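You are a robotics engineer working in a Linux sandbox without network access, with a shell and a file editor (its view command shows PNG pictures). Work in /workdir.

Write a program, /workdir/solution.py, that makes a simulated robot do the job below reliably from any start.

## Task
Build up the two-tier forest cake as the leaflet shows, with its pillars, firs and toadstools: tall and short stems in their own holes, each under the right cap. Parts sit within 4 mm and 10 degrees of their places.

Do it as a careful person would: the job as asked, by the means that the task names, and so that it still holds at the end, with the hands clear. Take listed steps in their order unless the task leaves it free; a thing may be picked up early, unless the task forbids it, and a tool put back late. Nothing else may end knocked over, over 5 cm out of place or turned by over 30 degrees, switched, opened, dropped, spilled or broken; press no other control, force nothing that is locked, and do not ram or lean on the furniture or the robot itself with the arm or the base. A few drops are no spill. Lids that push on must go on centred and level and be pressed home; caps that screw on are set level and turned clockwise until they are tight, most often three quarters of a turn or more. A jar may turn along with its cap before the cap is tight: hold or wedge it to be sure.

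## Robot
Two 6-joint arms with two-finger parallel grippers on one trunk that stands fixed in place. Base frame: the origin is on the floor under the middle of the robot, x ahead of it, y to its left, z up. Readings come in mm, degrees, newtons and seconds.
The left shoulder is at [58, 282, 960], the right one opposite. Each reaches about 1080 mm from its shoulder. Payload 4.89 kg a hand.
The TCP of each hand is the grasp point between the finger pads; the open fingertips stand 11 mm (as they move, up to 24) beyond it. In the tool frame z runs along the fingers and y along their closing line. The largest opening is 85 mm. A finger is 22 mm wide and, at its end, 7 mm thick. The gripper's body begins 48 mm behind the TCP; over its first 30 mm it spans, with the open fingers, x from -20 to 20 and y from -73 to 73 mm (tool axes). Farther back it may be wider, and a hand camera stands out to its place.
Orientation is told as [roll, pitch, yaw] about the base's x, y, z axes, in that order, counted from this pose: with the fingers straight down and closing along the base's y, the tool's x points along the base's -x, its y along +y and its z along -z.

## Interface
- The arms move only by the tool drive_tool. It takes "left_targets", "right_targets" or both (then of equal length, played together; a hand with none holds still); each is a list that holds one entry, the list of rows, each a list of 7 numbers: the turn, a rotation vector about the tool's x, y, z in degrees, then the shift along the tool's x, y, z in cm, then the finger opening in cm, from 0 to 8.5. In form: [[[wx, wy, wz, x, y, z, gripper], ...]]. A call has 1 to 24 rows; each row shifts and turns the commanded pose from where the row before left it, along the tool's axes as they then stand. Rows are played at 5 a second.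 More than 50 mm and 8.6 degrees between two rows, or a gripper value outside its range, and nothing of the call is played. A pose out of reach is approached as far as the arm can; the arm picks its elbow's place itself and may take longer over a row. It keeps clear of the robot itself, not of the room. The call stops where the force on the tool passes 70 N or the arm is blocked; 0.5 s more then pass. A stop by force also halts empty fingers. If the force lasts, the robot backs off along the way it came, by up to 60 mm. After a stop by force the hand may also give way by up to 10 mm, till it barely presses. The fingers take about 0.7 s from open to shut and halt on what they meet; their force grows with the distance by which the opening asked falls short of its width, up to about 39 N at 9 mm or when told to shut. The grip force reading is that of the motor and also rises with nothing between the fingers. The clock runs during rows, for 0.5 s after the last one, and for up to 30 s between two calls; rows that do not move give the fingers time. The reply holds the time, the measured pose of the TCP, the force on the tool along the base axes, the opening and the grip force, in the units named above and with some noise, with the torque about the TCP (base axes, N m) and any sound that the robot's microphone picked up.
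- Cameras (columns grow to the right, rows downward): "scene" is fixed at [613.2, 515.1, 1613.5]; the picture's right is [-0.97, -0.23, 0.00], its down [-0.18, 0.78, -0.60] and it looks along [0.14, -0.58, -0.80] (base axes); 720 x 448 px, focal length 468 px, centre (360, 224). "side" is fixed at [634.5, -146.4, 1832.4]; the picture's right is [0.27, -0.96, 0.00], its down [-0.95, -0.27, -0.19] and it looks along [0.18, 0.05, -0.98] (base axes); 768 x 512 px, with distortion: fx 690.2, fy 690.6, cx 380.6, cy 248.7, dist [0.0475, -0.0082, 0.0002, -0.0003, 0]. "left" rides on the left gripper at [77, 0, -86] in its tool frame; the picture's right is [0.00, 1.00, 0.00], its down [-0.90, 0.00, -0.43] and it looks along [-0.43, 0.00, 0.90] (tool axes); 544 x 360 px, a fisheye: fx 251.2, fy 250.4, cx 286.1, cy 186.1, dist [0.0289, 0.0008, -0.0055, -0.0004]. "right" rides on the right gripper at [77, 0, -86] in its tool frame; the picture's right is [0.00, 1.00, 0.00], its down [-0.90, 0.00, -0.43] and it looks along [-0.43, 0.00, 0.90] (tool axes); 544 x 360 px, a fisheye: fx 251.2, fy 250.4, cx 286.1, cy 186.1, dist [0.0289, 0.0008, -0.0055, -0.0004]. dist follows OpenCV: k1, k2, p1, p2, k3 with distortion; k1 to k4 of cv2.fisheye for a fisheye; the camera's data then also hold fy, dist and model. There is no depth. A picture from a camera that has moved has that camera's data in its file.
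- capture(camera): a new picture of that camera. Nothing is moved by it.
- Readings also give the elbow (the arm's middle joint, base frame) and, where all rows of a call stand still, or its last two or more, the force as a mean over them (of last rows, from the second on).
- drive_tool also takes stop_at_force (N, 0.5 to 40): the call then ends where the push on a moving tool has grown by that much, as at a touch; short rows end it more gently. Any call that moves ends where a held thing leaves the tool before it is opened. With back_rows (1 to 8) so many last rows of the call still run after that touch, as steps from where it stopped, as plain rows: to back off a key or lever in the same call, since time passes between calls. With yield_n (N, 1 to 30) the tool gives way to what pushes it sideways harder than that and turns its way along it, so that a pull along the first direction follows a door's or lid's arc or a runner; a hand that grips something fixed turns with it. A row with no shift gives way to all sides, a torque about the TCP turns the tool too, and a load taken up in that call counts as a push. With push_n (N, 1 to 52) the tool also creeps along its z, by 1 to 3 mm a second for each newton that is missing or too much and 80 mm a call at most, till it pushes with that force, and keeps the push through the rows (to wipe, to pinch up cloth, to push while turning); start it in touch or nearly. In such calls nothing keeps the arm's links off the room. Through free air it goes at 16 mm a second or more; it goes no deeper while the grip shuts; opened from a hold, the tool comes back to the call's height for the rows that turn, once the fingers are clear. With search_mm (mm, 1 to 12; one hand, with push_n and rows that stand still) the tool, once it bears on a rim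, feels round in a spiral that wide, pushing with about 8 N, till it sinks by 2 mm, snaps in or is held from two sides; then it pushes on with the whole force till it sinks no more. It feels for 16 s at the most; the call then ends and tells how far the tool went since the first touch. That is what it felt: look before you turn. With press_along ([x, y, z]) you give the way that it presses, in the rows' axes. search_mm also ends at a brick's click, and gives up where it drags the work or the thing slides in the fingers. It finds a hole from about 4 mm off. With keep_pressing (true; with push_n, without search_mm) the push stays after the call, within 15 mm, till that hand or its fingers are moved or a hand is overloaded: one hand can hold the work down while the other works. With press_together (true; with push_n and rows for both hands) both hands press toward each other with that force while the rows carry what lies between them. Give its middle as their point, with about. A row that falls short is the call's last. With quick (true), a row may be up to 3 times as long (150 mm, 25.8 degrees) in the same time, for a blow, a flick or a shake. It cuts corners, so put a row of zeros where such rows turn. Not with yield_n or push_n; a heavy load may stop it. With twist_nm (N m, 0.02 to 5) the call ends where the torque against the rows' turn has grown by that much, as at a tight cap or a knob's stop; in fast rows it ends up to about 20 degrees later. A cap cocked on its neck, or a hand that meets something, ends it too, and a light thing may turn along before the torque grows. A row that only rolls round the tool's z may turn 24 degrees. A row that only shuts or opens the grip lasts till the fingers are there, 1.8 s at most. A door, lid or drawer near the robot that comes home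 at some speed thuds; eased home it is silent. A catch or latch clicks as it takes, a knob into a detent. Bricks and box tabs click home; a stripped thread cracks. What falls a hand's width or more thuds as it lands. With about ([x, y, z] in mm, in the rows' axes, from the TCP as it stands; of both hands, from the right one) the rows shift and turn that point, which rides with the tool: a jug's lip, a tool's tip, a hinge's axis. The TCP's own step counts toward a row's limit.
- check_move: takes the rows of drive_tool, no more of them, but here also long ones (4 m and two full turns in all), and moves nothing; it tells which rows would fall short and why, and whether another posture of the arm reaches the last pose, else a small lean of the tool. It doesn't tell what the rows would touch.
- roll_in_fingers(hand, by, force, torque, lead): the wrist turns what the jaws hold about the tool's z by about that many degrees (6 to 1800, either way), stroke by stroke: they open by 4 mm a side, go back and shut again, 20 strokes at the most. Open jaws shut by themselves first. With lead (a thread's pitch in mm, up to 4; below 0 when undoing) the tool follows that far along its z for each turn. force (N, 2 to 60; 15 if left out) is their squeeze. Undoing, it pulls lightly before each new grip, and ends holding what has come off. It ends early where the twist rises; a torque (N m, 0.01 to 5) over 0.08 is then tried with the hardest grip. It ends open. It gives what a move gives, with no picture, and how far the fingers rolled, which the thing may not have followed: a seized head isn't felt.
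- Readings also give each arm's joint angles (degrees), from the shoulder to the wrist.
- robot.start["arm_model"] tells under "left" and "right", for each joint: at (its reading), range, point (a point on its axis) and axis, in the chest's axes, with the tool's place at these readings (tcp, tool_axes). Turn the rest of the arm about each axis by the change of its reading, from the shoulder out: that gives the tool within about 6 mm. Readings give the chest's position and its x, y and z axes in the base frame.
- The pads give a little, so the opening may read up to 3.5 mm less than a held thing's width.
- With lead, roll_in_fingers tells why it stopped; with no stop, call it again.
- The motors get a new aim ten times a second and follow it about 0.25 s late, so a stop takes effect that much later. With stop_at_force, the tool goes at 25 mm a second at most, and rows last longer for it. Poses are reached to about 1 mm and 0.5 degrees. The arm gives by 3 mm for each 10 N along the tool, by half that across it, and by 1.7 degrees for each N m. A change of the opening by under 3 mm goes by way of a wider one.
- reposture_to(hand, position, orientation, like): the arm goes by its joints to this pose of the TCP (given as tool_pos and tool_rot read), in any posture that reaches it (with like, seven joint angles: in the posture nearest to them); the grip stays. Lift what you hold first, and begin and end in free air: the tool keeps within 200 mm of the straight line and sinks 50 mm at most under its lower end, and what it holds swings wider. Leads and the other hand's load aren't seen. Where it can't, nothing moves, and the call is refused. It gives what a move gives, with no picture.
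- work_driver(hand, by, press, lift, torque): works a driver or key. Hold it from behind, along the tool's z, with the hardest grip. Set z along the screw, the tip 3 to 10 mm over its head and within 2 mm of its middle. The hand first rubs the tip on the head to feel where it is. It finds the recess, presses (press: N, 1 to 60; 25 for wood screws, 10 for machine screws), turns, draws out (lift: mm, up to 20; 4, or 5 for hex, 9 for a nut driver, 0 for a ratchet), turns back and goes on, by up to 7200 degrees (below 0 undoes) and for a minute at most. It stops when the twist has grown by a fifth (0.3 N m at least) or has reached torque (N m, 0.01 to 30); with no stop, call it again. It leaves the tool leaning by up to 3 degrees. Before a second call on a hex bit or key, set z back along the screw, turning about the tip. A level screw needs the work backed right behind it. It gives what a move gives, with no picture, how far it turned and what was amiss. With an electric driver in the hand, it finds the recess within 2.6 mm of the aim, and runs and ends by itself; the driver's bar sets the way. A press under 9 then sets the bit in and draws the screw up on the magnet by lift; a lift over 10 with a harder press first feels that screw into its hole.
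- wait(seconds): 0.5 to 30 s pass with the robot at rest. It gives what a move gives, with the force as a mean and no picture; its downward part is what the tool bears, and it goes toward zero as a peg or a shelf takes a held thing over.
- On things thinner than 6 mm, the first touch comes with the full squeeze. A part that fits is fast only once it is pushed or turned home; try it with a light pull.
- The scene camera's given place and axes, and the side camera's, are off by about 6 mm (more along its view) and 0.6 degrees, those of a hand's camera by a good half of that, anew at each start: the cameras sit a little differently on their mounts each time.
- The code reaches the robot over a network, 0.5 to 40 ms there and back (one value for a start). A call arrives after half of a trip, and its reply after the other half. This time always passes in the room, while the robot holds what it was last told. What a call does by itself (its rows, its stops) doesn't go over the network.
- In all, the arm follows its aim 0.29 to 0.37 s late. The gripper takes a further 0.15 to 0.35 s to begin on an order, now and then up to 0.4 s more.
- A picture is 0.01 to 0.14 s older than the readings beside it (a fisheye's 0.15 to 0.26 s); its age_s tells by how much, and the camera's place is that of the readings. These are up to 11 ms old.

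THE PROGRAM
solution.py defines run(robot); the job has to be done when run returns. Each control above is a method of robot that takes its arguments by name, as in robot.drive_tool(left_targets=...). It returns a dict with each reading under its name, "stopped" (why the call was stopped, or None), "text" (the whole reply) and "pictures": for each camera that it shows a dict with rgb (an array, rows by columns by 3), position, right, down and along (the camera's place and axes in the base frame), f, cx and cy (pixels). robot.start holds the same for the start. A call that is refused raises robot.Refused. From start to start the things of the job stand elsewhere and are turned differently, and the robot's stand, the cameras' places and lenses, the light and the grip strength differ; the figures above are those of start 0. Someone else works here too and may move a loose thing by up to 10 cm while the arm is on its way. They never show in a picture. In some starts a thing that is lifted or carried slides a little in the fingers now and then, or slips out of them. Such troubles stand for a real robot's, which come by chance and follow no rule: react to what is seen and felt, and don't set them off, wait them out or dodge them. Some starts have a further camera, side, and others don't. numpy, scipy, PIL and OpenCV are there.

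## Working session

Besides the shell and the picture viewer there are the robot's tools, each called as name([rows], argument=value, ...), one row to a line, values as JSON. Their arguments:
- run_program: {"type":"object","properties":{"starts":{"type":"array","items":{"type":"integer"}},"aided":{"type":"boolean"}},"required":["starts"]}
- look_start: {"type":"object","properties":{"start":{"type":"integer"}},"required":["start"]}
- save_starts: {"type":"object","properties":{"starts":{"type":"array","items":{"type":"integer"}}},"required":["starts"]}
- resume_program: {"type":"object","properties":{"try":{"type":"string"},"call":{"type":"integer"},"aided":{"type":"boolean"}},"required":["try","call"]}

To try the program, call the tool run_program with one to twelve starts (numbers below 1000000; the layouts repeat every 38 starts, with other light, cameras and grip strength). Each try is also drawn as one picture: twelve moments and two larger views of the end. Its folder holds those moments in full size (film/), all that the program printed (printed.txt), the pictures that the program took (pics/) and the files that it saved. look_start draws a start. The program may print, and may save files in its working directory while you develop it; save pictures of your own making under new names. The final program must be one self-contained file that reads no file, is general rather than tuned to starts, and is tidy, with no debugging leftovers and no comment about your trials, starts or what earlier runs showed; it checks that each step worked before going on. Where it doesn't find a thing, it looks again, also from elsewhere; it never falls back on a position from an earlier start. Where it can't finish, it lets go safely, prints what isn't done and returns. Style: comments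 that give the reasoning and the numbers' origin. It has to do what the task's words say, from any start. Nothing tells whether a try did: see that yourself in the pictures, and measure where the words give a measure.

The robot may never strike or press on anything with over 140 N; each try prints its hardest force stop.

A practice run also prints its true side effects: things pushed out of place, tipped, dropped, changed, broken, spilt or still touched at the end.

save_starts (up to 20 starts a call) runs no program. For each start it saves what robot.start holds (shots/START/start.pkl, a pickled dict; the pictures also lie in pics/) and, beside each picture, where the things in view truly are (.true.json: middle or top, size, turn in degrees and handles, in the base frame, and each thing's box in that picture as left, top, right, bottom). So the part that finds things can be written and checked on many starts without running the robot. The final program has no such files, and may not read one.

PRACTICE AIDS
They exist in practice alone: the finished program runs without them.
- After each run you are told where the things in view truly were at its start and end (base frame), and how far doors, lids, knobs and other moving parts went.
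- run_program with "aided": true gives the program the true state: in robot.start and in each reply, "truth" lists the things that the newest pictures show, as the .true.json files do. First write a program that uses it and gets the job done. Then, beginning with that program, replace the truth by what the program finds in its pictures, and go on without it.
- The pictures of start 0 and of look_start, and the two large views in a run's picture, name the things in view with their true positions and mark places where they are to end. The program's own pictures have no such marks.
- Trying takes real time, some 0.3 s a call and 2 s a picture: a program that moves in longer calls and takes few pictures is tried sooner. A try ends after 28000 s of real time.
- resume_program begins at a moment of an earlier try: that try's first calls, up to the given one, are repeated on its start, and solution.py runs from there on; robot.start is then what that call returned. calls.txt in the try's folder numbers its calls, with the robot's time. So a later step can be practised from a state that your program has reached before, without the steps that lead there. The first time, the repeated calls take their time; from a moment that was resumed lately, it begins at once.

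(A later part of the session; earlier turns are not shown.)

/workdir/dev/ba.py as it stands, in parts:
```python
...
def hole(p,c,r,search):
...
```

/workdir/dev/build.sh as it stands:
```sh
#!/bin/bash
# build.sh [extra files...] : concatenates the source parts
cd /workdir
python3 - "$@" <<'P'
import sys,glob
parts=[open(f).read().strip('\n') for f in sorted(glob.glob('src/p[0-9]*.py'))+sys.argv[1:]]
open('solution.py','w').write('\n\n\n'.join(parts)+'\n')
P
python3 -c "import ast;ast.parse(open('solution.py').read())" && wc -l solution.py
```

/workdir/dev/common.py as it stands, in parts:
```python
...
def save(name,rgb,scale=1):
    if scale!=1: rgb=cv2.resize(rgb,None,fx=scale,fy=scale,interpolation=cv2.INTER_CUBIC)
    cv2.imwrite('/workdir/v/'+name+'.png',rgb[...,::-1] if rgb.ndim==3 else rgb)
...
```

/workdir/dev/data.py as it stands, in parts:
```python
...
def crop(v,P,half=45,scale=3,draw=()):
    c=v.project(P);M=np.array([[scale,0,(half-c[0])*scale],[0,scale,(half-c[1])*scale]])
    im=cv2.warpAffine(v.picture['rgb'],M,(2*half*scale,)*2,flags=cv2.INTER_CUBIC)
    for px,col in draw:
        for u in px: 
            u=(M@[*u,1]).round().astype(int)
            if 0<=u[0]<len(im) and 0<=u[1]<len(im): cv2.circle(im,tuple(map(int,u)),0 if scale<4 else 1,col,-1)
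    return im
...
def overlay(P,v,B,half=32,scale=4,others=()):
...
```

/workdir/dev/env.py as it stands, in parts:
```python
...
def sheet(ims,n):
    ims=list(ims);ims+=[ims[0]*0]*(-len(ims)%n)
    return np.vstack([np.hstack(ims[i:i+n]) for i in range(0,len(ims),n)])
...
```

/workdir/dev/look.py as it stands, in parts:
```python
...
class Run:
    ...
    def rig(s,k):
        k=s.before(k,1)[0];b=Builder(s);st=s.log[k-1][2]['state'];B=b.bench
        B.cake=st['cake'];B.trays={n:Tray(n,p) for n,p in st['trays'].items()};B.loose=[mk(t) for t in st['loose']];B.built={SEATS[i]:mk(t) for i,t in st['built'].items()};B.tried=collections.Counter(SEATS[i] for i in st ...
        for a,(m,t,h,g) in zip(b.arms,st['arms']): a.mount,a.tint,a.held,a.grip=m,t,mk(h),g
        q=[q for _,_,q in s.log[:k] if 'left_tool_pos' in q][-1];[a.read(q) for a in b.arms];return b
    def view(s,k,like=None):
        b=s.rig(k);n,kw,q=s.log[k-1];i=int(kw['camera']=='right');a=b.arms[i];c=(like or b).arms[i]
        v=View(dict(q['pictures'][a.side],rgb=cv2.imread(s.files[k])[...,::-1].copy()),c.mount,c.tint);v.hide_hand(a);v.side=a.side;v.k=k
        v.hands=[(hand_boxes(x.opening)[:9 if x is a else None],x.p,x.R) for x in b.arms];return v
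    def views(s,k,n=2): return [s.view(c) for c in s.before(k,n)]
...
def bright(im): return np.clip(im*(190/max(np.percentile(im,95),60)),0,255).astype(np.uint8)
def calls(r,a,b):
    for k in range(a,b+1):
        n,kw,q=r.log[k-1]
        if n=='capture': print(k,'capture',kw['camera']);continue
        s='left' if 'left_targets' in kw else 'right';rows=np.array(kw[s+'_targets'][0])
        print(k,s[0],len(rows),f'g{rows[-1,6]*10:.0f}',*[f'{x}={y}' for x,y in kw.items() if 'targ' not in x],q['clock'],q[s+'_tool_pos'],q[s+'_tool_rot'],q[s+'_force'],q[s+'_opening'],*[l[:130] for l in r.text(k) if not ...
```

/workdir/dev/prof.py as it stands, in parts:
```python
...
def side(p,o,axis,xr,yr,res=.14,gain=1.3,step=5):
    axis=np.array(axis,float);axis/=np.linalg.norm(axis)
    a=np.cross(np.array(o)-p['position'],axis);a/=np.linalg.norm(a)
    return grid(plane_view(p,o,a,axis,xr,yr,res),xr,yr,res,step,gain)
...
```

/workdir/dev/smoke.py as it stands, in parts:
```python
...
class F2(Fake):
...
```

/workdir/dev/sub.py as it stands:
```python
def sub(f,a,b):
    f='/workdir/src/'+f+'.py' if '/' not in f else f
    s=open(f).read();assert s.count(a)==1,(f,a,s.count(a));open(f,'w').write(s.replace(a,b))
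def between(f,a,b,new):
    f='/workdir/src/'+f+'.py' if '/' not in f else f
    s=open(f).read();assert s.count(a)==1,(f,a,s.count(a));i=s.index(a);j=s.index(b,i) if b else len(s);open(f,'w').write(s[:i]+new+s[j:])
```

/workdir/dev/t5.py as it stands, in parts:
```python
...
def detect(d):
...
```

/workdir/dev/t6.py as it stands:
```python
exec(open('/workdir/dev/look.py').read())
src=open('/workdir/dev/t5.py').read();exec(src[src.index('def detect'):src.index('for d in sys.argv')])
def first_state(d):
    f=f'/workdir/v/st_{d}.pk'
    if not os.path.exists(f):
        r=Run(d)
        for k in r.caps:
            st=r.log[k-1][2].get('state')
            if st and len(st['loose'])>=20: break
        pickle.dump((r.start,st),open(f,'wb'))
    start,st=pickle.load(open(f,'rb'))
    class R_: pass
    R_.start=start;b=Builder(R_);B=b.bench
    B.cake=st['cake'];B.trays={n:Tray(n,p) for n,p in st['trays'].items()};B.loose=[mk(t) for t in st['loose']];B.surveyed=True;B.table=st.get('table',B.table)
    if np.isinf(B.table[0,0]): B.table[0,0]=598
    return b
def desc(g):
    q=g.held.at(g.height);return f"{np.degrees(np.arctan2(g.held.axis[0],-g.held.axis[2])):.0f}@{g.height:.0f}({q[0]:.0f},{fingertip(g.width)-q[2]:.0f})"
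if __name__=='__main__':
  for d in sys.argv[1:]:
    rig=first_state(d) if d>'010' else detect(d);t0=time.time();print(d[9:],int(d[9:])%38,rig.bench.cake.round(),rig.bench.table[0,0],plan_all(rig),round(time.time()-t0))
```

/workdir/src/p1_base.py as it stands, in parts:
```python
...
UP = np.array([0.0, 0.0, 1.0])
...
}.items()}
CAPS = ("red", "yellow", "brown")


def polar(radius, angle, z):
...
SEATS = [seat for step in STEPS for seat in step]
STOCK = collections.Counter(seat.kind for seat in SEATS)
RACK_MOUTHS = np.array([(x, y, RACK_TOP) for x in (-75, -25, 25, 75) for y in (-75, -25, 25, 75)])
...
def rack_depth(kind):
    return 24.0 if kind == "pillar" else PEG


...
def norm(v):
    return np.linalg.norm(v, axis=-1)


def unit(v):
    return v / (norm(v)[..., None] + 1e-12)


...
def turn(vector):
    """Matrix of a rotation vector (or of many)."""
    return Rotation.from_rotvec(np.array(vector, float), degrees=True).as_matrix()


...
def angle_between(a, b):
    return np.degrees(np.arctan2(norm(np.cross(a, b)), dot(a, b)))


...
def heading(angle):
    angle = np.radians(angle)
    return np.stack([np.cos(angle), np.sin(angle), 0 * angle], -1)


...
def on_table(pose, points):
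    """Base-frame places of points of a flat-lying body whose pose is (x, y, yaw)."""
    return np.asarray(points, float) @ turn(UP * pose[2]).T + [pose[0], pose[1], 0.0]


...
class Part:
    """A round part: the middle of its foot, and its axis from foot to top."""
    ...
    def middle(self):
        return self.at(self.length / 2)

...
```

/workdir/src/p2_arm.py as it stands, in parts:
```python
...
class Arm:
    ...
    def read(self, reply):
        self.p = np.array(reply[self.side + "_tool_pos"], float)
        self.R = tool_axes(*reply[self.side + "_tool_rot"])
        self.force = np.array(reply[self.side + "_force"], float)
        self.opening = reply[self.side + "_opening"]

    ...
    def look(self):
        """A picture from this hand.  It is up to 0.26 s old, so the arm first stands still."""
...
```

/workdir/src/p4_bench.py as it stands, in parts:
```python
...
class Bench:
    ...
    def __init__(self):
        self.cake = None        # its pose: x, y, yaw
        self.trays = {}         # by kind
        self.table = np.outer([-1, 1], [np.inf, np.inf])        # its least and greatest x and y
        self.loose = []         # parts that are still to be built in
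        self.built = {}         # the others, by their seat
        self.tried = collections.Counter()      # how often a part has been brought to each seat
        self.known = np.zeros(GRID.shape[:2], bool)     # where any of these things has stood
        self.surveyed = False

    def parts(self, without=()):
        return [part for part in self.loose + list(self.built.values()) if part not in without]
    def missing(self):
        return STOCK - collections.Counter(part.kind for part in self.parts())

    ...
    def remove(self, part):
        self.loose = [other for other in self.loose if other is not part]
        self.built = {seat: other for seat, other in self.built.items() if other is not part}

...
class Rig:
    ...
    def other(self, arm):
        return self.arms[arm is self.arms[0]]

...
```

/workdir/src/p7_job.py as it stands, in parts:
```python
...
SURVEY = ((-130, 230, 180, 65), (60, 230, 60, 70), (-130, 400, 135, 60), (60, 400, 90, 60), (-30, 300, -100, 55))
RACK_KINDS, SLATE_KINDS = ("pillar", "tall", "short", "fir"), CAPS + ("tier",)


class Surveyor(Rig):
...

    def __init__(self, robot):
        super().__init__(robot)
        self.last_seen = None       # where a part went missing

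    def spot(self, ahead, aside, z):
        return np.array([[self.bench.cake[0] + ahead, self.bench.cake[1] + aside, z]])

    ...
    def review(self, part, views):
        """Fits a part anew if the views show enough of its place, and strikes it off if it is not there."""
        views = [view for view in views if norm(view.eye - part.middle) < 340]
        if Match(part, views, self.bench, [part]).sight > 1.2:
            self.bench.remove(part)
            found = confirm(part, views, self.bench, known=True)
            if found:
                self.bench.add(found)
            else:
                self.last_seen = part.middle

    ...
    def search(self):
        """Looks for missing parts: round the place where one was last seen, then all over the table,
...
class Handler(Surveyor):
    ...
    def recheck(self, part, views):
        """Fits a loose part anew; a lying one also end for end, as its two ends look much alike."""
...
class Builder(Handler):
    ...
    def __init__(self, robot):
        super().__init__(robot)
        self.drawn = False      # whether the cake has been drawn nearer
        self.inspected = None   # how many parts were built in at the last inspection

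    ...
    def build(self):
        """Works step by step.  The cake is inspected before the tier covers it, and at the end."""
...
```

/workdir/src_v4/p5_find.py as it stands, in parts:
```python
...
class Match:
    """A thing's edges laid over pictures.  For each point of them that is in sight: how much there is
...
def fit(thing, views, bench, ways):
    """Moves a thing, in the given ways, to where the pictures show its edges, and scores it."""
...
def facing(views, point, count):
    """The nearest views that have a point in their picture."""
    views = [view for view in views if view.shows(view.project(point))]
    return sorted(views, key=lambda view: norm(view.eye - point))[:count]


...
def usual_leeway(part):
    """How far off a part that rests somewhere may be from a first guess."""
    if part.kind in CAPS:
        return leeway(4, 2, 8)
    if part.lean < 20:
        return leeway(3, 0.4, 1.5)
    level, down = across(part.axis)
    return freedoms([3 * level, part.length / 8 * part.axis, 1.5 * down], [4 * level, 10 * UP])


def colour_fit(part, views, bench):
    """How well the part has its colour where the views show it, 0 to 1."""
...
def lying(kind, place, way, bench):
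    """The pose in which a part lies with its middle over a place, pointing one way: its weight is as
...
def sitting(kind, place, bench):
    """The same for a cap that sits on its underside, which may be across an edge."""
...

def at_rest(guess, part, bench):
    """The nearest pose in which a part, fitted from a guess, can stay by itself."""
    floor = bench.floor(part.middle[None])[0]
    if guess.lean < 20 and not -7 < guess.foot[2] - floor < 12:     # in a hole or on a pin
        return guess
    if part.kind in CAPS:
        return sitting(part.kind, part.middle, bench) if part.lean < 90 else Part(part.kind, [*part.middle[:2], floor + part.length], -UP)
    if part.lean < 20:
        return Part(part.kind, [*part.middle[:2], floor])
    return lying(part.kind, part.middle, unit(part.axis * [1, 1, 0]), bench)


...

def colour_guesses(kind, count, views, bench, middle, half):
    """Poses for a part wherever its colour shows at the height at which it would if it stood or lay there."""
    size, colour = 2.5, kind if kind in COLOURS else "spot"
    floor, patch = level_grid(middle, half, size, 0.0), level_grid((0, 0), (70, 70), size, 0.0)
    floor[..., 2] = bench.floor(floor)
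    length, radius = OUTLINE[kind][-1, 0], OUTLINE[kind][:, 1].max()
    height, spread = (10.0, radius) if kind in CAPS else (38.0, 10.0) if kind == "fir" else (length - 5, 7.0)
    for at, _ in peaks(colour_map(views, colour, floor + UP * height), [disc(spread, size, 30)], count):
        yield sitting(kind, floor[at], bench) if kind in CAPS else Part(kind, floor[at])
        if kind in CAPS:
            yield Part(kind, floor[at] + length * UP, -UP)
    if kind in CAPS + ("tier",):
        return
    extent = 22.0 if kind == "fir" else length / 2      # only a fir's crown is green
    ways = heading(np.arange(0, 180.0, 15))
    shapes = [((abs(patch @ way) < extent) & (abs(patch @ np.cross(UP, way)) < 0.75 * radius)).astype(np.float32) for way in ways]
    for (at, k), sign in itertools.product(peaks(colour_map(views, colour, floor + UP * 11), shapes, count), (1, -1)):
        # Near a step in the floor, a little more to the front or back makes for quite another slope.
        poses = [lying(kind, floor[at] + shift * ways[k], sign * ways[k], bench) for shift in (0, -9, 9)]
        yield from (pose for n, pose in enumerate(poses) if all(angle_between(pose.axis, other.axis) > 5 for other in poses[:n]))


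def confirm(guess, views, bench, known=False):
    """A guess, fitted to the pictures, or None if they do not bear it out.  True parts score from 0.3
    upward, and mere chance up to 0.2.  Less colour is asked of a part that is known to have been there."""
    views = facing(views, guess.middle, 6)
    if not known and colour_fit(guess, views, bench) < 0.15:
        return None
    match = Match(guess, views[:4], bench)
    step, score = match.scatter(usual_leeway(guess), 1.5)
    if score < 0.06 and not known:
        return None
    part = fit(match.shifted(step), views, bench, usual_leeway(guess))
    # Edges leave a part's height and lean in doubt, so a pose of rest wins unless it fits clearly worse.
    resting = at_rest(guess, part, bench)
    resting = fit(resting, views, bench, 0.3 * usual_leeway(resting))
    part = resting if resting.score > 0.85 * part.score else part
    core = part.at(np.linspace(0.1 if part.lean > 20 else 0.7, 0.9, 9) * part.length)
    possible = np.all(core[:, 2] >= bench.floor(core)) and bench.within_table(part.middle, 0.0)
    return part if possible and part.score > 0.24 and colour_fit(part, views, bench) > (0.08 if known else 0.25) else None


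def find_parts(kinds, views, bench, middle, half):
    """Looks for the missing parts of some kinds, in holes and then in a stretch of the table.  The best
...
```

```bash
cd /workdir; grep -v '^$' runs/014_start63/printed.txt | grep -A7 "yellow has slipped" | cut -c1-150; grep -v '^$' runs/015_start124/printed.txt | sed -n '/PICK short \[714 280/,$p' | grep -v "gauge\|lower in\|got d" | cut -c1-150 | head -60
```

```text
Trouble: the yellow has slipped out of the fingers
[ 450   560] SEARCH
[ 461   577] stock cake [814.5  11.9 270.5] built 10 loose 10 missing {}
[ 461   577] PICK yellow [ 694 -377  748] lean 0 sc 0.76 r tilt -10@6 (6,5) cost 10
[ 477   603]   got d [ 0.8 -0.3  0.2] sc 0.00 open 29.8
[ 486   616]   gauge d [ 1.5  0.3 -0.7] ang 0.4 sc 0.72 sight 1.2 eye [ 46 160  49]
[ 486   616]   cake d [-0.9  0.8 -0.2] holes 4
[ 492   623]   lower in (0, 0) short 1.1 off [-0.8  0.3] force [ 0.2 -0.6  0.6]
[ 308   522] PICK short [714 280 750] lean 95 sc 0.36 r tilt -60@32 (-8,4) cost 36
Trouble: the short has slipped out of the fingers
[ 344   586] SEARCH
[ 354   603]   cake d [1.2 0.2 0.1] holes 6
[ 354   603] stock cake [813.1  14.6 270.1] built 6 loose 13 missing {'short': 1}
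[ 398   672] stock cake [813.   14.6 270. ] built 6 loose 13 missing {'short': 1}
[ 409   705] stock cake [813.   14.8 270.3] built 6 loose 13 missing {'short': 1}
[ 454   776] stock cake [813.   14.4 270. ] built 6 loose 12 missing {'short': 1, 'tier': 1}
[ 464   800] stock cake [813.   14.4 270. ] built 7 loose 13 missing {}
[ 464   800] PICK tall [797 330 756] lean 0 sc 0.58 l tilt 0@36 (0,11) cost 5
[ 501   850]   left d [ 0.1 -0.8  0. ] lean 0.1 sc 0.53 
[ 501   850] PICK tall [798 229 756] lean 0 sc 0.60 l tilt -10@36 (0,11) cost 6
[ 540   900]   left d [ 0.7 -0.3  0.1] lean 0.1 sc 0.48 
[ 540   900] PICK brown [ 746 -270  748] lean 1 sc 0.72 r tilt -10@8 (0,7) cost 13
[ 578   953]   left d [-0.4  0.1  0.6] lean 0.6 sc 0.68 
[ 578   953] PICK yellow [ 771 -326  748] lean 0 sc 0.85 r tilt -10@6 (6,5) cost 10
[ 598   982]   ! ['stopped in row 10 (right hand): the held thing left the tool; the commanded pose is now the measured one']
Trouble: the right arm did not get to its goal: stopped in row 10 (right hand): the held thing left the tool; the commanded pose is now the measured o
[ 601   987] EMPTY
Trouble: the yellow has slipped out of the fingers
[ 602   988] SEARCH
[ 613  1008] stock cake [813.   14.5 270.1] built 9 loose 10 missing {'short': 1}
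[ 657  1077] stock cake [813.   14.7 270. ] built 9 loose 10 missing {'short': 1}
[ 668  1112] stock cake [812.8  14.8 270.3] built 9 loose 10 missing {'short': 1}
[ 712  1178] stock cake [813.1  14.3 270.1] built 9 loose 9 missing {'short': 1, 'tier': 1}
[ 722  1200] stock cake [813.1  14.3 270.1] built 9 loose 10 missing {'short': 1}
[ 767  1263] stock cake [813.1  14.6 270. ] built 9 loose 10 missing {'short': 1}
Stopped: cannot find short
Not built in: short, yellow, brown, red, yellow, fir, fir, fir, fir, tier, red
calls 769 pics 174 cpu 193
```

```bash
cd /workdir; cat > dev/t4.py <<'EOF'
exec(open('/workdir/dev/look.py').read())
for d,a,b in (('014_start63',436,446),('015_start124',590,599)):
    r=Run(d);calls(r,a,b)
    print([q.get('right_grip_force') for _,_,q in r.log[a-1:b]])
EOF
python3 dev/t4.py | cut -c1-170; grep -B3 "yellow has slipped" runs/014_start63/printed.txt | cut -c1-120
```

```text
436 r 1 g40 542.2 [708.3, -316.4, 813.8] [-0.1, -10.4, -90.2] [0.7, -0.6, 0.2] 40.1
437 r 2 g40 stop_at_force=4.0 544.4 [707.8, -315.0, 774.2] [0.3, -10.6, -90.3] [0.3, -0.9, -0.7] 40.1
438 r 1 g40 545.2 [708.4, -315.8, 774.3] [0.5, -10.2, -89.8] [-0.6, 0.5, 1.1] 40.1
439 r 1 g40 546.0 [708.4, -316.4, 773.1] [-0.2, -10.4, -90.2] [-0.8, 0.4, 0.6] 40.1
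440 r 1 g40 546.8 [707.7, -315.3, 774.1] [0.2, -10.6, -89.8] [-0.1, 0.7, 0.0] 40.1
441 r 1 g40 547.6 [708.1, -316.5, 773.1] [0.2, -10.6, -89.8] [0.6, 0.5, 1.1] 40.1
442 r 4 g0 549.5 [708.2, -316.6, 773.1] [-0.2, -10.4, -89.8] [-0.6, -0.6, 0.0] 30.1
443 r 1 g0 550.3 [708.2, -316.7, 780.8] [-0.2, -10.4, -89.7] [0.4, -0.1, 0.1] 30.1
444 r 1 g0 551.1 [708.9, -315.7, 795.6] [-0.2, -10.4, -89.7] [1.0, -0.8, -0.4] 30.1
445 r 20 g0 553.8 [751.4, -155.8, 843.4] [-0.3, -5.4, -23.6] [-0.1, 0.9, -0.5] 0.0 stopped in row 11 (right hand): the held thing left the tool; the commanded pose is now
446 r 1 g0 554.6 [751.5, -155.6, 864.3] [-0.3, -5.5, -23.8] [1.5, 0.4, -1.0] 0.0
[0.1, 0.1, 0.1, 0.1, 0.1, 0.0, 33.9, 33.3, 33.9, 26.8, 26.6]
590 r 2 g40 stop_at_force=4.0 972.2 [772.7, -328.5, 774.6] [0.5, -9.4, -59.7] [-0.6, 0.3, -0.5] 40.4
591 r 1 g40 973.1 [773.3, -327.1, 773.7] [0.8, -10.0, -60.3] [0.3, -0.2, 0.6] 40.4
592 r 1 g40 973.9 [772.4, -328.0, 773.5] [0.3, -9.8, -60.2] [1.4, 0.3, 0.7] 40.4
593 r 1 g40 974.8 [773.3, -328.1, 773.6] [0.3, -9.8, -60.2] [-0.5, -0.3, 0.1] 40.4
594 r 1 g40 975.7 [773.3, -328.3, 773.6] [0.5, -9.4, -59.7] [0.1, 0.3, -0.3] 40.4
595 r 4 g0 977.5 [773.3, -328.3, 773.6] [0.5, -9.4, -59.7] [-0.2, -1.4, -0.3] 30.7
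596 r 1 g0 978.4 [773.6, -329.2, 782.4] [0.5, -9.4, -59.7] [0.0, 0.9, -0.7] 30.7
597 r 1 g0 979.3 [774.3, -327.7, 799.2] [0.5, -9.4, -59.7] [0.0, 0.7, 1.0] 30.7
598 r 16 g0 981.7 [784.1, -140.5, 859.2] [0.4, -7.3, -6.8] [1.0, -0.8, -1.6] 0.0 stopped in row 10 (right hand): the held thing left the tool; the commanded pose is now t
599 l 19 g24 986.3 [809.8, 43.4, 983.7] [-7.4, 4.6, 28.4] [0.7, -0.2, -0.4] 24.3
[0.0, 0.1, 0.1, 0.0, 0.1, 20.4, 20.4, 20.2, 15.7, 15.3]
[ 445   554]   ! ['stopped in row 11 (right hand): the held thing left the tool; the commanded pose is now the measured 
Trouble: the right arm did not get to its goal: stopped in row 11 (right hand): the held thing left the tool; the comman
[ 449   559] EMPTY
Trouble: the yellow has slipped out of the fingers
```

```bash
cd /workdir; cat > dev/t4.py <<'EOF'
exec(open('/workdir/dev/look.py').read())
r=Run('015_start124');calls(r,331,345)
vs=r.views(354,3)+r.views(409,3)+r.views(464,3)+r.views(344,1)
P=np.array([740,-4,830.])
save('a',sheet([bright(crop(v,P,50,3)) for v in vs],5))
EOF
python3 dev/t4.py | cut -c1-150; grep -o "short toadstool stem[^;]*" runs/015_start124/*.txt | tail -3
```

```text
331 capture right
332 r 1 g0 562.6 [737.0, -36.0, 871.2] [1.0, -58.8, 89.1] [0.6, -0.4, -0.4] 14.1
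333 r 1 g0 563.5 [736.2, -36.2, 862.1] [0.4, -58.6, 89.6] [0.2, 0.1, 0.0] 14.1
334 r 1 g0 564.4 [736.3, -35.9, 859.2] [0.3, -58.5, 89.7] [-0.6, 0.0, 0.0] 14.1
335 r 1 g0 565.2 [737.3, -35.9, 860.2] [0.3, -58.5, 89.7] [0.4, 1.0, 0.7] 14.1
336 r 1 g0 566.1 [737.1, -35.8, 861.0] [1.4, -59.0, 88.8] [-0.1, 0.2, 0.8] 14.1
337 r 2 g0 stop_at_force=4.0 567.3 [737.0, -36.2, 854.7] [1.2, -59.0, 88.9] [-0.2, 0.0, -0.8] 0.2 stopped in row 2 (right hand): the force on the tool
338 r 2 g0 stop_at_force=9.0 568.8 [737.5, -36.1, 846.9] [1.1, -59.0, 88.9] [-0.2, -0.7, 0.0] 0.2 stopped in row 2 (right hand): the force on the tool
339 l 18 g21 573.1 [480.5, 520.5, 1053.1] [0.0, -0.1, 0.1] [0.1, 0.2, 0.1] 20.8
340 r 1 g0 574.0 [737.2, -36.0, 860.7] [1.1, -59.0, 88.9] [0.1, -0.7, 0.0] 0.2
341 r 18 g0 578.3 [479.7, -517.3, 1051.6] [0.1, -0.1, 0.0] [-0.6, -0.7, 0.4] 0.2
342 l 20 g21 583.9 [748.4, -28.6, 964.0] [14.4, 24.5, -114.9] [0.9, 0.1, 0.3] 20.8
343 l 1 g21 585.7 [748.3, -28.6, 964.0] [14.4, 24.5, -114.9] [-0.6, -0.8, -0.6] 20.8
344 capture left
345 l 6 g21 588.1 [747.5, -16.9, 968.3] [0.0, -12.4, -120.0] [-0.4, -0.7, -0.2] 20.8
```

View /workdir/v/a.png

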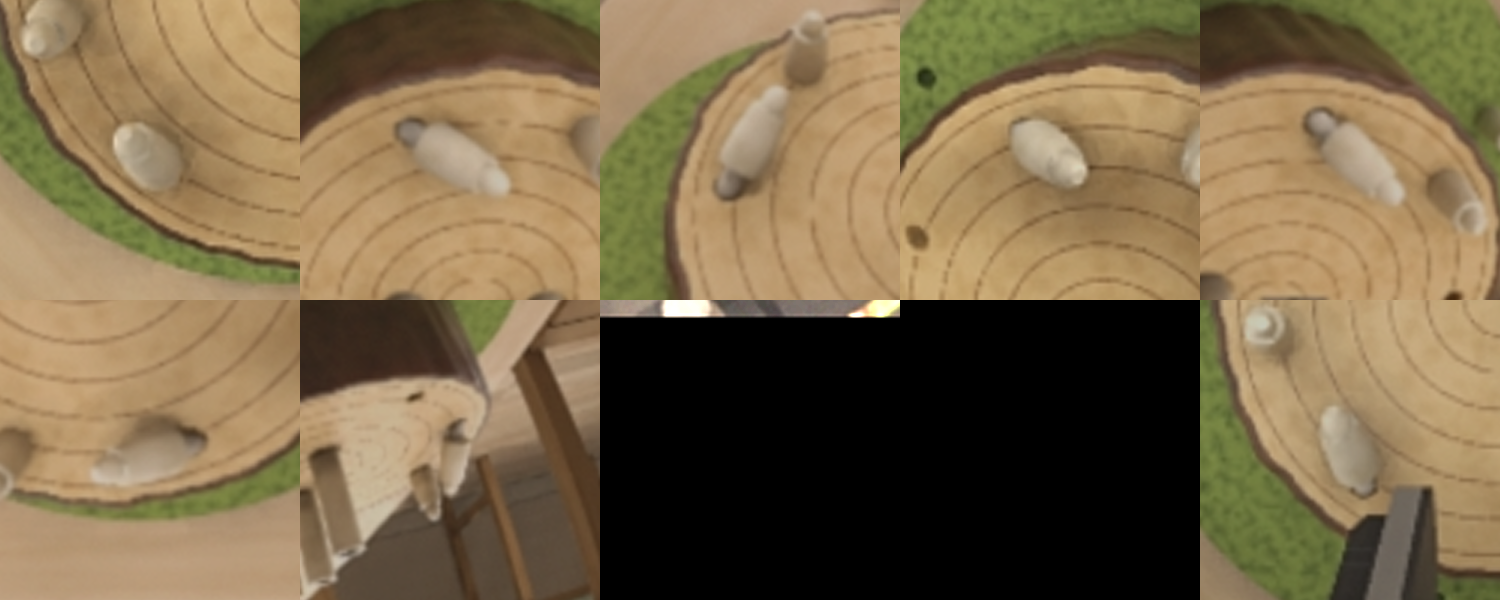

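```bash
cd /workdir; cat > dev/e.py <<'EOF'
exec(open('/workdir/dev/sub.py').read())
import re
f='/workdir/src/p7_job.py';s=open(f).read()
s=s.replace('''    def __init__(self, robot):
        super().__init__(robot)
        self.last_seen = None       # where a part went missing

''','').replace('self.last_seen','self.bench.last_seen');open(f,'w').write(s)
sub('p4_bench','''        self.surveyed = False

    def parts''','''        self.last_seen = None   # where a part went missing
        self.surveyed = False

    def parts''')
between('p5_find','def at_rest(','def colour_guesses','''def distinct(poses):
    return [pose for n, pose in enumerate(poses) if all(angle_between(pose.axis, other.axis) > 5 for other in poses[:n])]


def at_rest(guess, part, bench):
    """The nearest poses in which a part, fitted from a guess, can stay by itself."""
    floor = bench.floor(part.middle[None])[0]
    if guess.lean < 20 and not -7 < guess.foot[2] - floor < 12:     # in a hole or on a pin
        return [guess]
    if part.kind in CAPS and part.lean < 90:    # at an edge, a few millimetres decide whether it tips over
        return distinct([sitting(part.kind, part.middle + shift, bench) for shift in [0, *4 * heading(np.arange(0, 360, 90))]])
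    if part.kind in CAPS:
        return [Part(part.kind, [*part.middle[:2], floor + part.length], -UP)]
    if part.lean < 20:
        return [Part(part.kind, [*part.middle[:2], floor])]
    return [lying(part.kind, part.middle, unit(part.axis * [1, 1, 0]), bench)]


def hole_guesses(kind, bench):
    """Poses that a part would have in the rack, or built in.  Where it went missing, it may also lean
    with just the tip of its peg caught in a hole."""
    holes = [(on_table(bench.cake, seat.mouth), seat.depth) for seat in SEATS if seat.kind == kind and bench.tried[seat]]
    if kind in RACK_KINDS and "rack" in bench.trays:
        holes += [(mouth, rack_depth(kind)) for mouth in on_table(bench.trays["rack"].pose, RACK_MOUTHS)]
    for mouth, depth in holes:
        yield Part(kind, mouth - depth * UP)
        if kind in RACK_KINDS and bench.last_seen is not None and norm((mouth - bench.last_seen)[:2]) < 40:
            for way, lean in itertools.product(heading(np.arange(0, 360, 30)), (25, 50)):
                axis = turn(lean * way) @ UP
                yield Part(kind, mouth - 4 * axis, axis)


''')
sub('p5_find','''        poses = [lying(kind, floor[at] + shift * ways[k], sign * ways[k], bench) for shift in (0, -9, 9)]
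        yield from (pose for n, pose in enumerate(poses) if all(angle_between(pose.axis, other.axis) > 5 for other in poses[:n]))
''','''        yield from distinct([lying(kind, floor[at] + shift * ways[k], sign * ways[k], bench) for shift in (0, -9, 9)])
''')
sub('p5_find','''    resting = at_rest(guess, part, bench)
    resting = fit(resting, views, bench, 0.3 * usual_leeway(resting))
''','''    resting = max((fit(pose, views, bench, 0.3 * usual_leeway(pose)) for pose in at_rest(guess, part, bench)), key=lambda pose: pose.score)
''')
sub('p5_find','np.linspace(0.1 if part.lean > 20 else 0.7, 0.9, 9)','np.linspace(0.1 if part.lean > 65 else 0.7, 0.9, 9)')
sub('p5_find','''[4 * level, 10 * UP])''','''[(4 if part.lean > 65 else 10) * level, 10 * UP])''')
sub('p7_job','''RACK_KINDS, SLATE_KINDS = ("pillar", "tall", "short", "fir"), CAPS + ("tier",)
''','')
sub('p1_base','''CAPS = ("red", "yellow", "brown")
''','''CAPS = ("red", "yellow", "brown")
RACK_KINDS, SLATE_KINDS = ("pillar", "tall", "short", "fir"), CAPS + ("tier",)
''')
sub('p5_find','''    if kind in CAPS + ("tier",):
        return''','''    if kind in SLATE_KINDS:
        return''')
EOF
python3 dev/e.py; cat > dev/t4.py <<'EOF'
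exec(open('/workdir/dev/look.py').read())
r=Run('015_start124')
for k in (354,409,464):
    b=r.rig(k);B=b.bench;B.last_seen=np.array([737,-36,846.]);t0=time.time();n=len(B.loose)
    find_parts(STOCK,r.views(k,3),B,B.last_seen,(200,200));print(k,[(p.kind,p.foot,p.axis,p.score) for p in B.loose[n:]],len(B.built),B.missing(),time.time()-t0)
r=Run('015_start118');import re
for l in open(r.d+'/printed.txt'):
    m=re.match(r'\[ *(\d+) +\d+\] PICK brown',l)
    if m:
        k=int(m[1]);c=[c for c in r.caps if c>k][:2];b=r.rig(c[1]);vs=r.views(c[1],2)
        p=min((p for p in b.bench.loose if p.kind=='brown'),key=lambda p:norm(p.foot[:2]-np.array(re.search(r'brown \[([^\]]*)',l)[1].split(),float)[:2]))
        q=b.recheck(p,vs);print(k,p.foot,p.axis,'->',q.foot,q.axis,round(q.score,2))
EOF
python3 dev/t4.py
```

```text
354 [('short', array([736.99, -19.41, 819.93]), array([0.11, 0.72, 0.69]), np.float64(0.4665819417059671))] 6 Counter() 1.6183271408081055
409 [('short', array([736.48, -19.24, 819.61]), array([0.13, 0.73, 0.67]), np.float64(0.3914168911050203))] 6 Counter() 1.6172244548797607
464 [('short', array([737.54, -15.  , 817.27]), array([-0.03,  0.68,  0.74]), np.float64(0.45659175877616576))] 6 Counter({'tier': 1}) 1.00282621383667
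546 [ 638.77 -286.87  745.07] [-0.3   0.    0.95] -> [ 639.15 -286.72  744.7 ] [-0.33 -0.02  0.94] 0.76
563 [ 636.24 -286.32  743.87] [ 0.17 -0.11  0.98] -> [ 639.17 -287.35  745.12] [-0.3   0.    0.95] 0.75
577 [ 639.17 -287.35  745.12] [-0.3   0.    0.95] -> [ 638.89 -286.94  745.22] [-0.33 -0.01  0.94] 0.73
591 [ 636.13 -286.75  744.46] [ 0.18 -0.04  0.98] -> [ 638.89 -287.19  744.71] [-0.3  -0.    0.95] 0.74
605 [ 638.89 -287.19  744.71] [-0.3  -0.    0.95] -> [ 639.44 -287.08  745.19] [-0.33  0.01  0.94] 0.73
619 [ 776.19 -417.87  747.78] [ 0. -0.  1.] -> [ 775.91 -418.01  748.25] [ 0.02 -0.    1.  ] 0.79
693 [ 636.17 -286.61  744.81] [ 0.25 -0.09  0.96] -> [ 638.85 -287.5   745.04] [-0.3  -0.01  0.95] 0.72
709 [ 638.85 -287.5   745.04] [-0.3  -0.01  0.95] -> [ 639.61 -287.12  745.21] [-0.33  0.01  0.94] 0.73
723 [ 636.39 -287.09  744.84] [ 0.26 -0.02  0.97] -> [ 639.24 -287.65  745.4 ] [-0.31  0.    0.95] 0.74
737 [ 639.24 -287.65  745.4 ] [-0.31  0.    0.95] -> [ 639.54 -286.35  746.16] [-0.33 -0.    0.95] 0.77
752 [ 635.85 -286.04  744.97] [ 0.29 -0.07  0.96] -> [ 639.24 -287.16  745.2 ] [-0.34 -0.    0.94] 0.75
766 [ 639.24 -287.16  745.2 ] [-0.34 -0.    0.94] -> [ 639.6  -287.22  745.37] [-0.34  0.    0.94] 0.73
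780 [ 636.03 -286.87  744.69] [ 0.28 -0.08  0.96] -> [ 639.23 -287.06  745.21] [-0.34 -0.    0.94] 0.74
794 [ 639.23 -287.06  745.21] [-0.34 -0.    0.94] -> [ 639.89 -287.25  745.44] [-0.34 -0.    0.94] 0.73
808 [ 636.43 -286.93  744.69] [ 0.28 -0.08  0.96] -> [ 639.23 -287.18  745.22] [-0.33 -0.01  0.94] 0.77
```

```bash
cd /workdir; cat > dev/t4.py <<'EOF'
exec(open('/workdir/dev/look.py').read())
r=Run('015_start124')
b=r.rig(454);B=b.bench;vs=r.views(454,14);p=[p for p in B.loose if p.kind=='tier'][0]
vs=[v for v in vs if norm(v.eye-p.middle)<340];B.remove(p);m=Match(p,vs,B);print(p.foot,p.axis,len(vs),m.sight,m.score,colour_fit(p,vs,B))
fv=facing(vs,p.middle,6);q=fit(p,fv,B,usual_leeway(p));print(q.foot,q.score,colour_fit(q,fv,B),[round(colour_fit(q,[v],B),2) for v in fv],confirm(p,vs,B,True))
save('a',sheet([overlay(p,v,B,75,2) for v in vs],5))
EOF
python3 dev/t4.py; grep -h "no longer\|not seen" runs/015*/printed.txt | sort | uniq -c
```

```text
[ 975.44 -253.56  740.02] [ 0. -0.  1.] 3 1.386127720640995 0.7318438671775517 0.0
[ 975.44 -253.56  740.02] 0.0 0.0 [] None
      1 Trouble: a brown is no longer where it was
      1 Trouble: a red is no longer where it was
      1 Trouble: a short is no longer where it was
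      1 Trouble: the fir is not seen where it was put
```

```bash
cd /workdir; python3 - <<'EOF'
exec(open('/workdir/dev/sub.py').read())
sub('p7_job','''        views = [view for view in views if norm(view.eye - part.middle) < 340]
''','''        views = [view for view in facing(views, part.middle, 6) if norm(view.eye - part.middle) < 340]
''')
EOF
cat dev/smoke.py
```

```text
exec(open('/workdir/dev/t5.py').read().split('for d in sys')[0]);exec(open('/workdir/dev/fake.py').read())
class F2(Fake):
    def capture(s,camera):
        p,R=s.pose[camera];pic=dict(s.start['pictures'][camera]);A=R@CAMERA_AXES
        pic.update(position=p+R@CAMERA,right=A[:,0],down=A[:,1],along=A[:,2]);s.pics=getattr(s,'pics',0)+1
        return dict(s.state,stopped=None,text='',pictures={camera:pic})
    def drive_tool(s,**kw):
        r=Fake.drive_tool(s,**kw)
        for a in('left','right'):
            if r[a+'_opening']==0: r[a+'_opening']=s.width
        return r
_fit=fit
def fit(thing,views,bench,ways):
    m=Match(thing,views,bench,[thing]);t=thing.moved(np.eye(3),np.zeros(3));t.score=.5;t.sight=m.sight;return t
def confirm(part,views,bench,known=False):
    t=fit(part,views,bench,None);return t
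_M=Match
class Match(_M):
    def __init__(s,*a): _M.__init__(s,*a);s.score=.5
def relocate(pose,holes,views,bench): return pose,3
for d in sys.argv[1:]:
    rig=detect(d);f=F2(int(d.split('start')[1]));b=Builder(f);b.bench=rig.bench
    for a in b.arms: a.tint=np.array([5.,5,5])
    b.survey=b.check_cake=lambda:None
    pk=b.grasp
    def grasp(part,plan): f.width=plan.grip.width;print(part.kind,plan.arm.side[0],desc(plan.grip),round(plan.cost),end=' | ');return pk(part,plan)
    b.grasp=grasp;b.regain_cake=lambda s:print('REGAIN')
    def sight_holes(view,pose,holes,search):
        P=[(m,on_table(pose,m)) for m,_ in holes];P=[(m,q) for m,q in P if all(norm((p.foot-q)[:2])>9 for p in b.bench.loose) and q[0]<pose[0]+50];print('VACANT',len(P));return [m for m,_ in P],[q for _,q in P]
    colour_map=lambda v,n,p:np.ones(len(p))
    b.build();print(f.n,f.rows,f.pics)
```

```bash
cd /workdir; python3 - <<'EOF'
exec(open('/workdir/dev/sub.py').read())
f='/workdir/dev/smoke.py'
sub(f,"exec(open('/workdir/dev/t5.py').read().split('for d in sys')[0]);","__name__='x';exec(open('/workdir/dev/t6.py').read());")
sub(f,"rig=detect(d);f=F2(int(d.split('start')[1]))","rig=first_state(d) if d>'010' else detect(d);f=F2(int(d.split('start')[1])%38)")
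sub(f,"print(part.kind,plan.arm.side[0],desc(plan.grip),round(plan.cost),end=' | ')","plan.cost>20 and print(part.kind,plan.arm.side[0],desc(plan.grip),round(plan.cost),end=' | ')")
sub(f,"    b.build();print(f.n,f.rows,f.pics)","    try: b.build()\n    except Stuck as e: print('STUCK',e)\n    print(d,f.n,f.rows,f.pics)")
EOF
(python3 dev/smoke.py 015_start121 015_start119 015_start131 011_start26 > v/o1.txt 2>&1 & python3 dev/smoke.py 015_start117 015_start149 009_start15 009_start19 > v/o2.txt 2>&1; wait); cat v/o1.txt v/o2.txt | cut -c1-250
```

```text
015_start121 504 2568 130
short l 0@26(-8,4) 26 | VACANT 12
015_start119 528 2771 138
VACANT 7
short l -70@26(-6,5) 34 | fir r 40@58(6,5) 28 | 015_start131 506 2638 132
short l 60@26(6,5) 24 | VACANT 7
short r 90@24(6,5) 24 | short r -40@24(-6,5) 23 | fir l -50@28(0,4) 24 | 011_start26 527 2846 136
VACANT 8
tall l 90@28(4,7) 24 | tall r -40@28(-6,5) 24 | 015_start117 527 2811 136
short l 20@26(-8,4) 23 | VACANT 10
tall r 90@36(0,7) 56 | tall r -50@36(-6,5) 22 | VACANT 11
fir r 90@28(-6,5) 27 | 015_start149 534 2731 142
VACANT 7
short r -60@26(-6,5) 39 | VACANT 10
fir r -50@58(-6,5) 29 | REGAIN
fir l -10@58(6,5) 22 | 009_start15 554 2948 142
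short r -10@24(-4,7) 20 | short r -60@26(-6,5) 28 | fir l -50@44(-6,5) 29 | fir r 40@58(6,5) 29 | fir r -10@58(0,5) 27 | 009_start19 513 2860 130
```

```bash
cd /workdir; dev/build.sh dev/rec.py; df -h /workdir | tail -1; du -sh runs
```

```text
2107 solution.py
/dev/vda        252G  3.1G   79G   4% /
1.4G	runs
```

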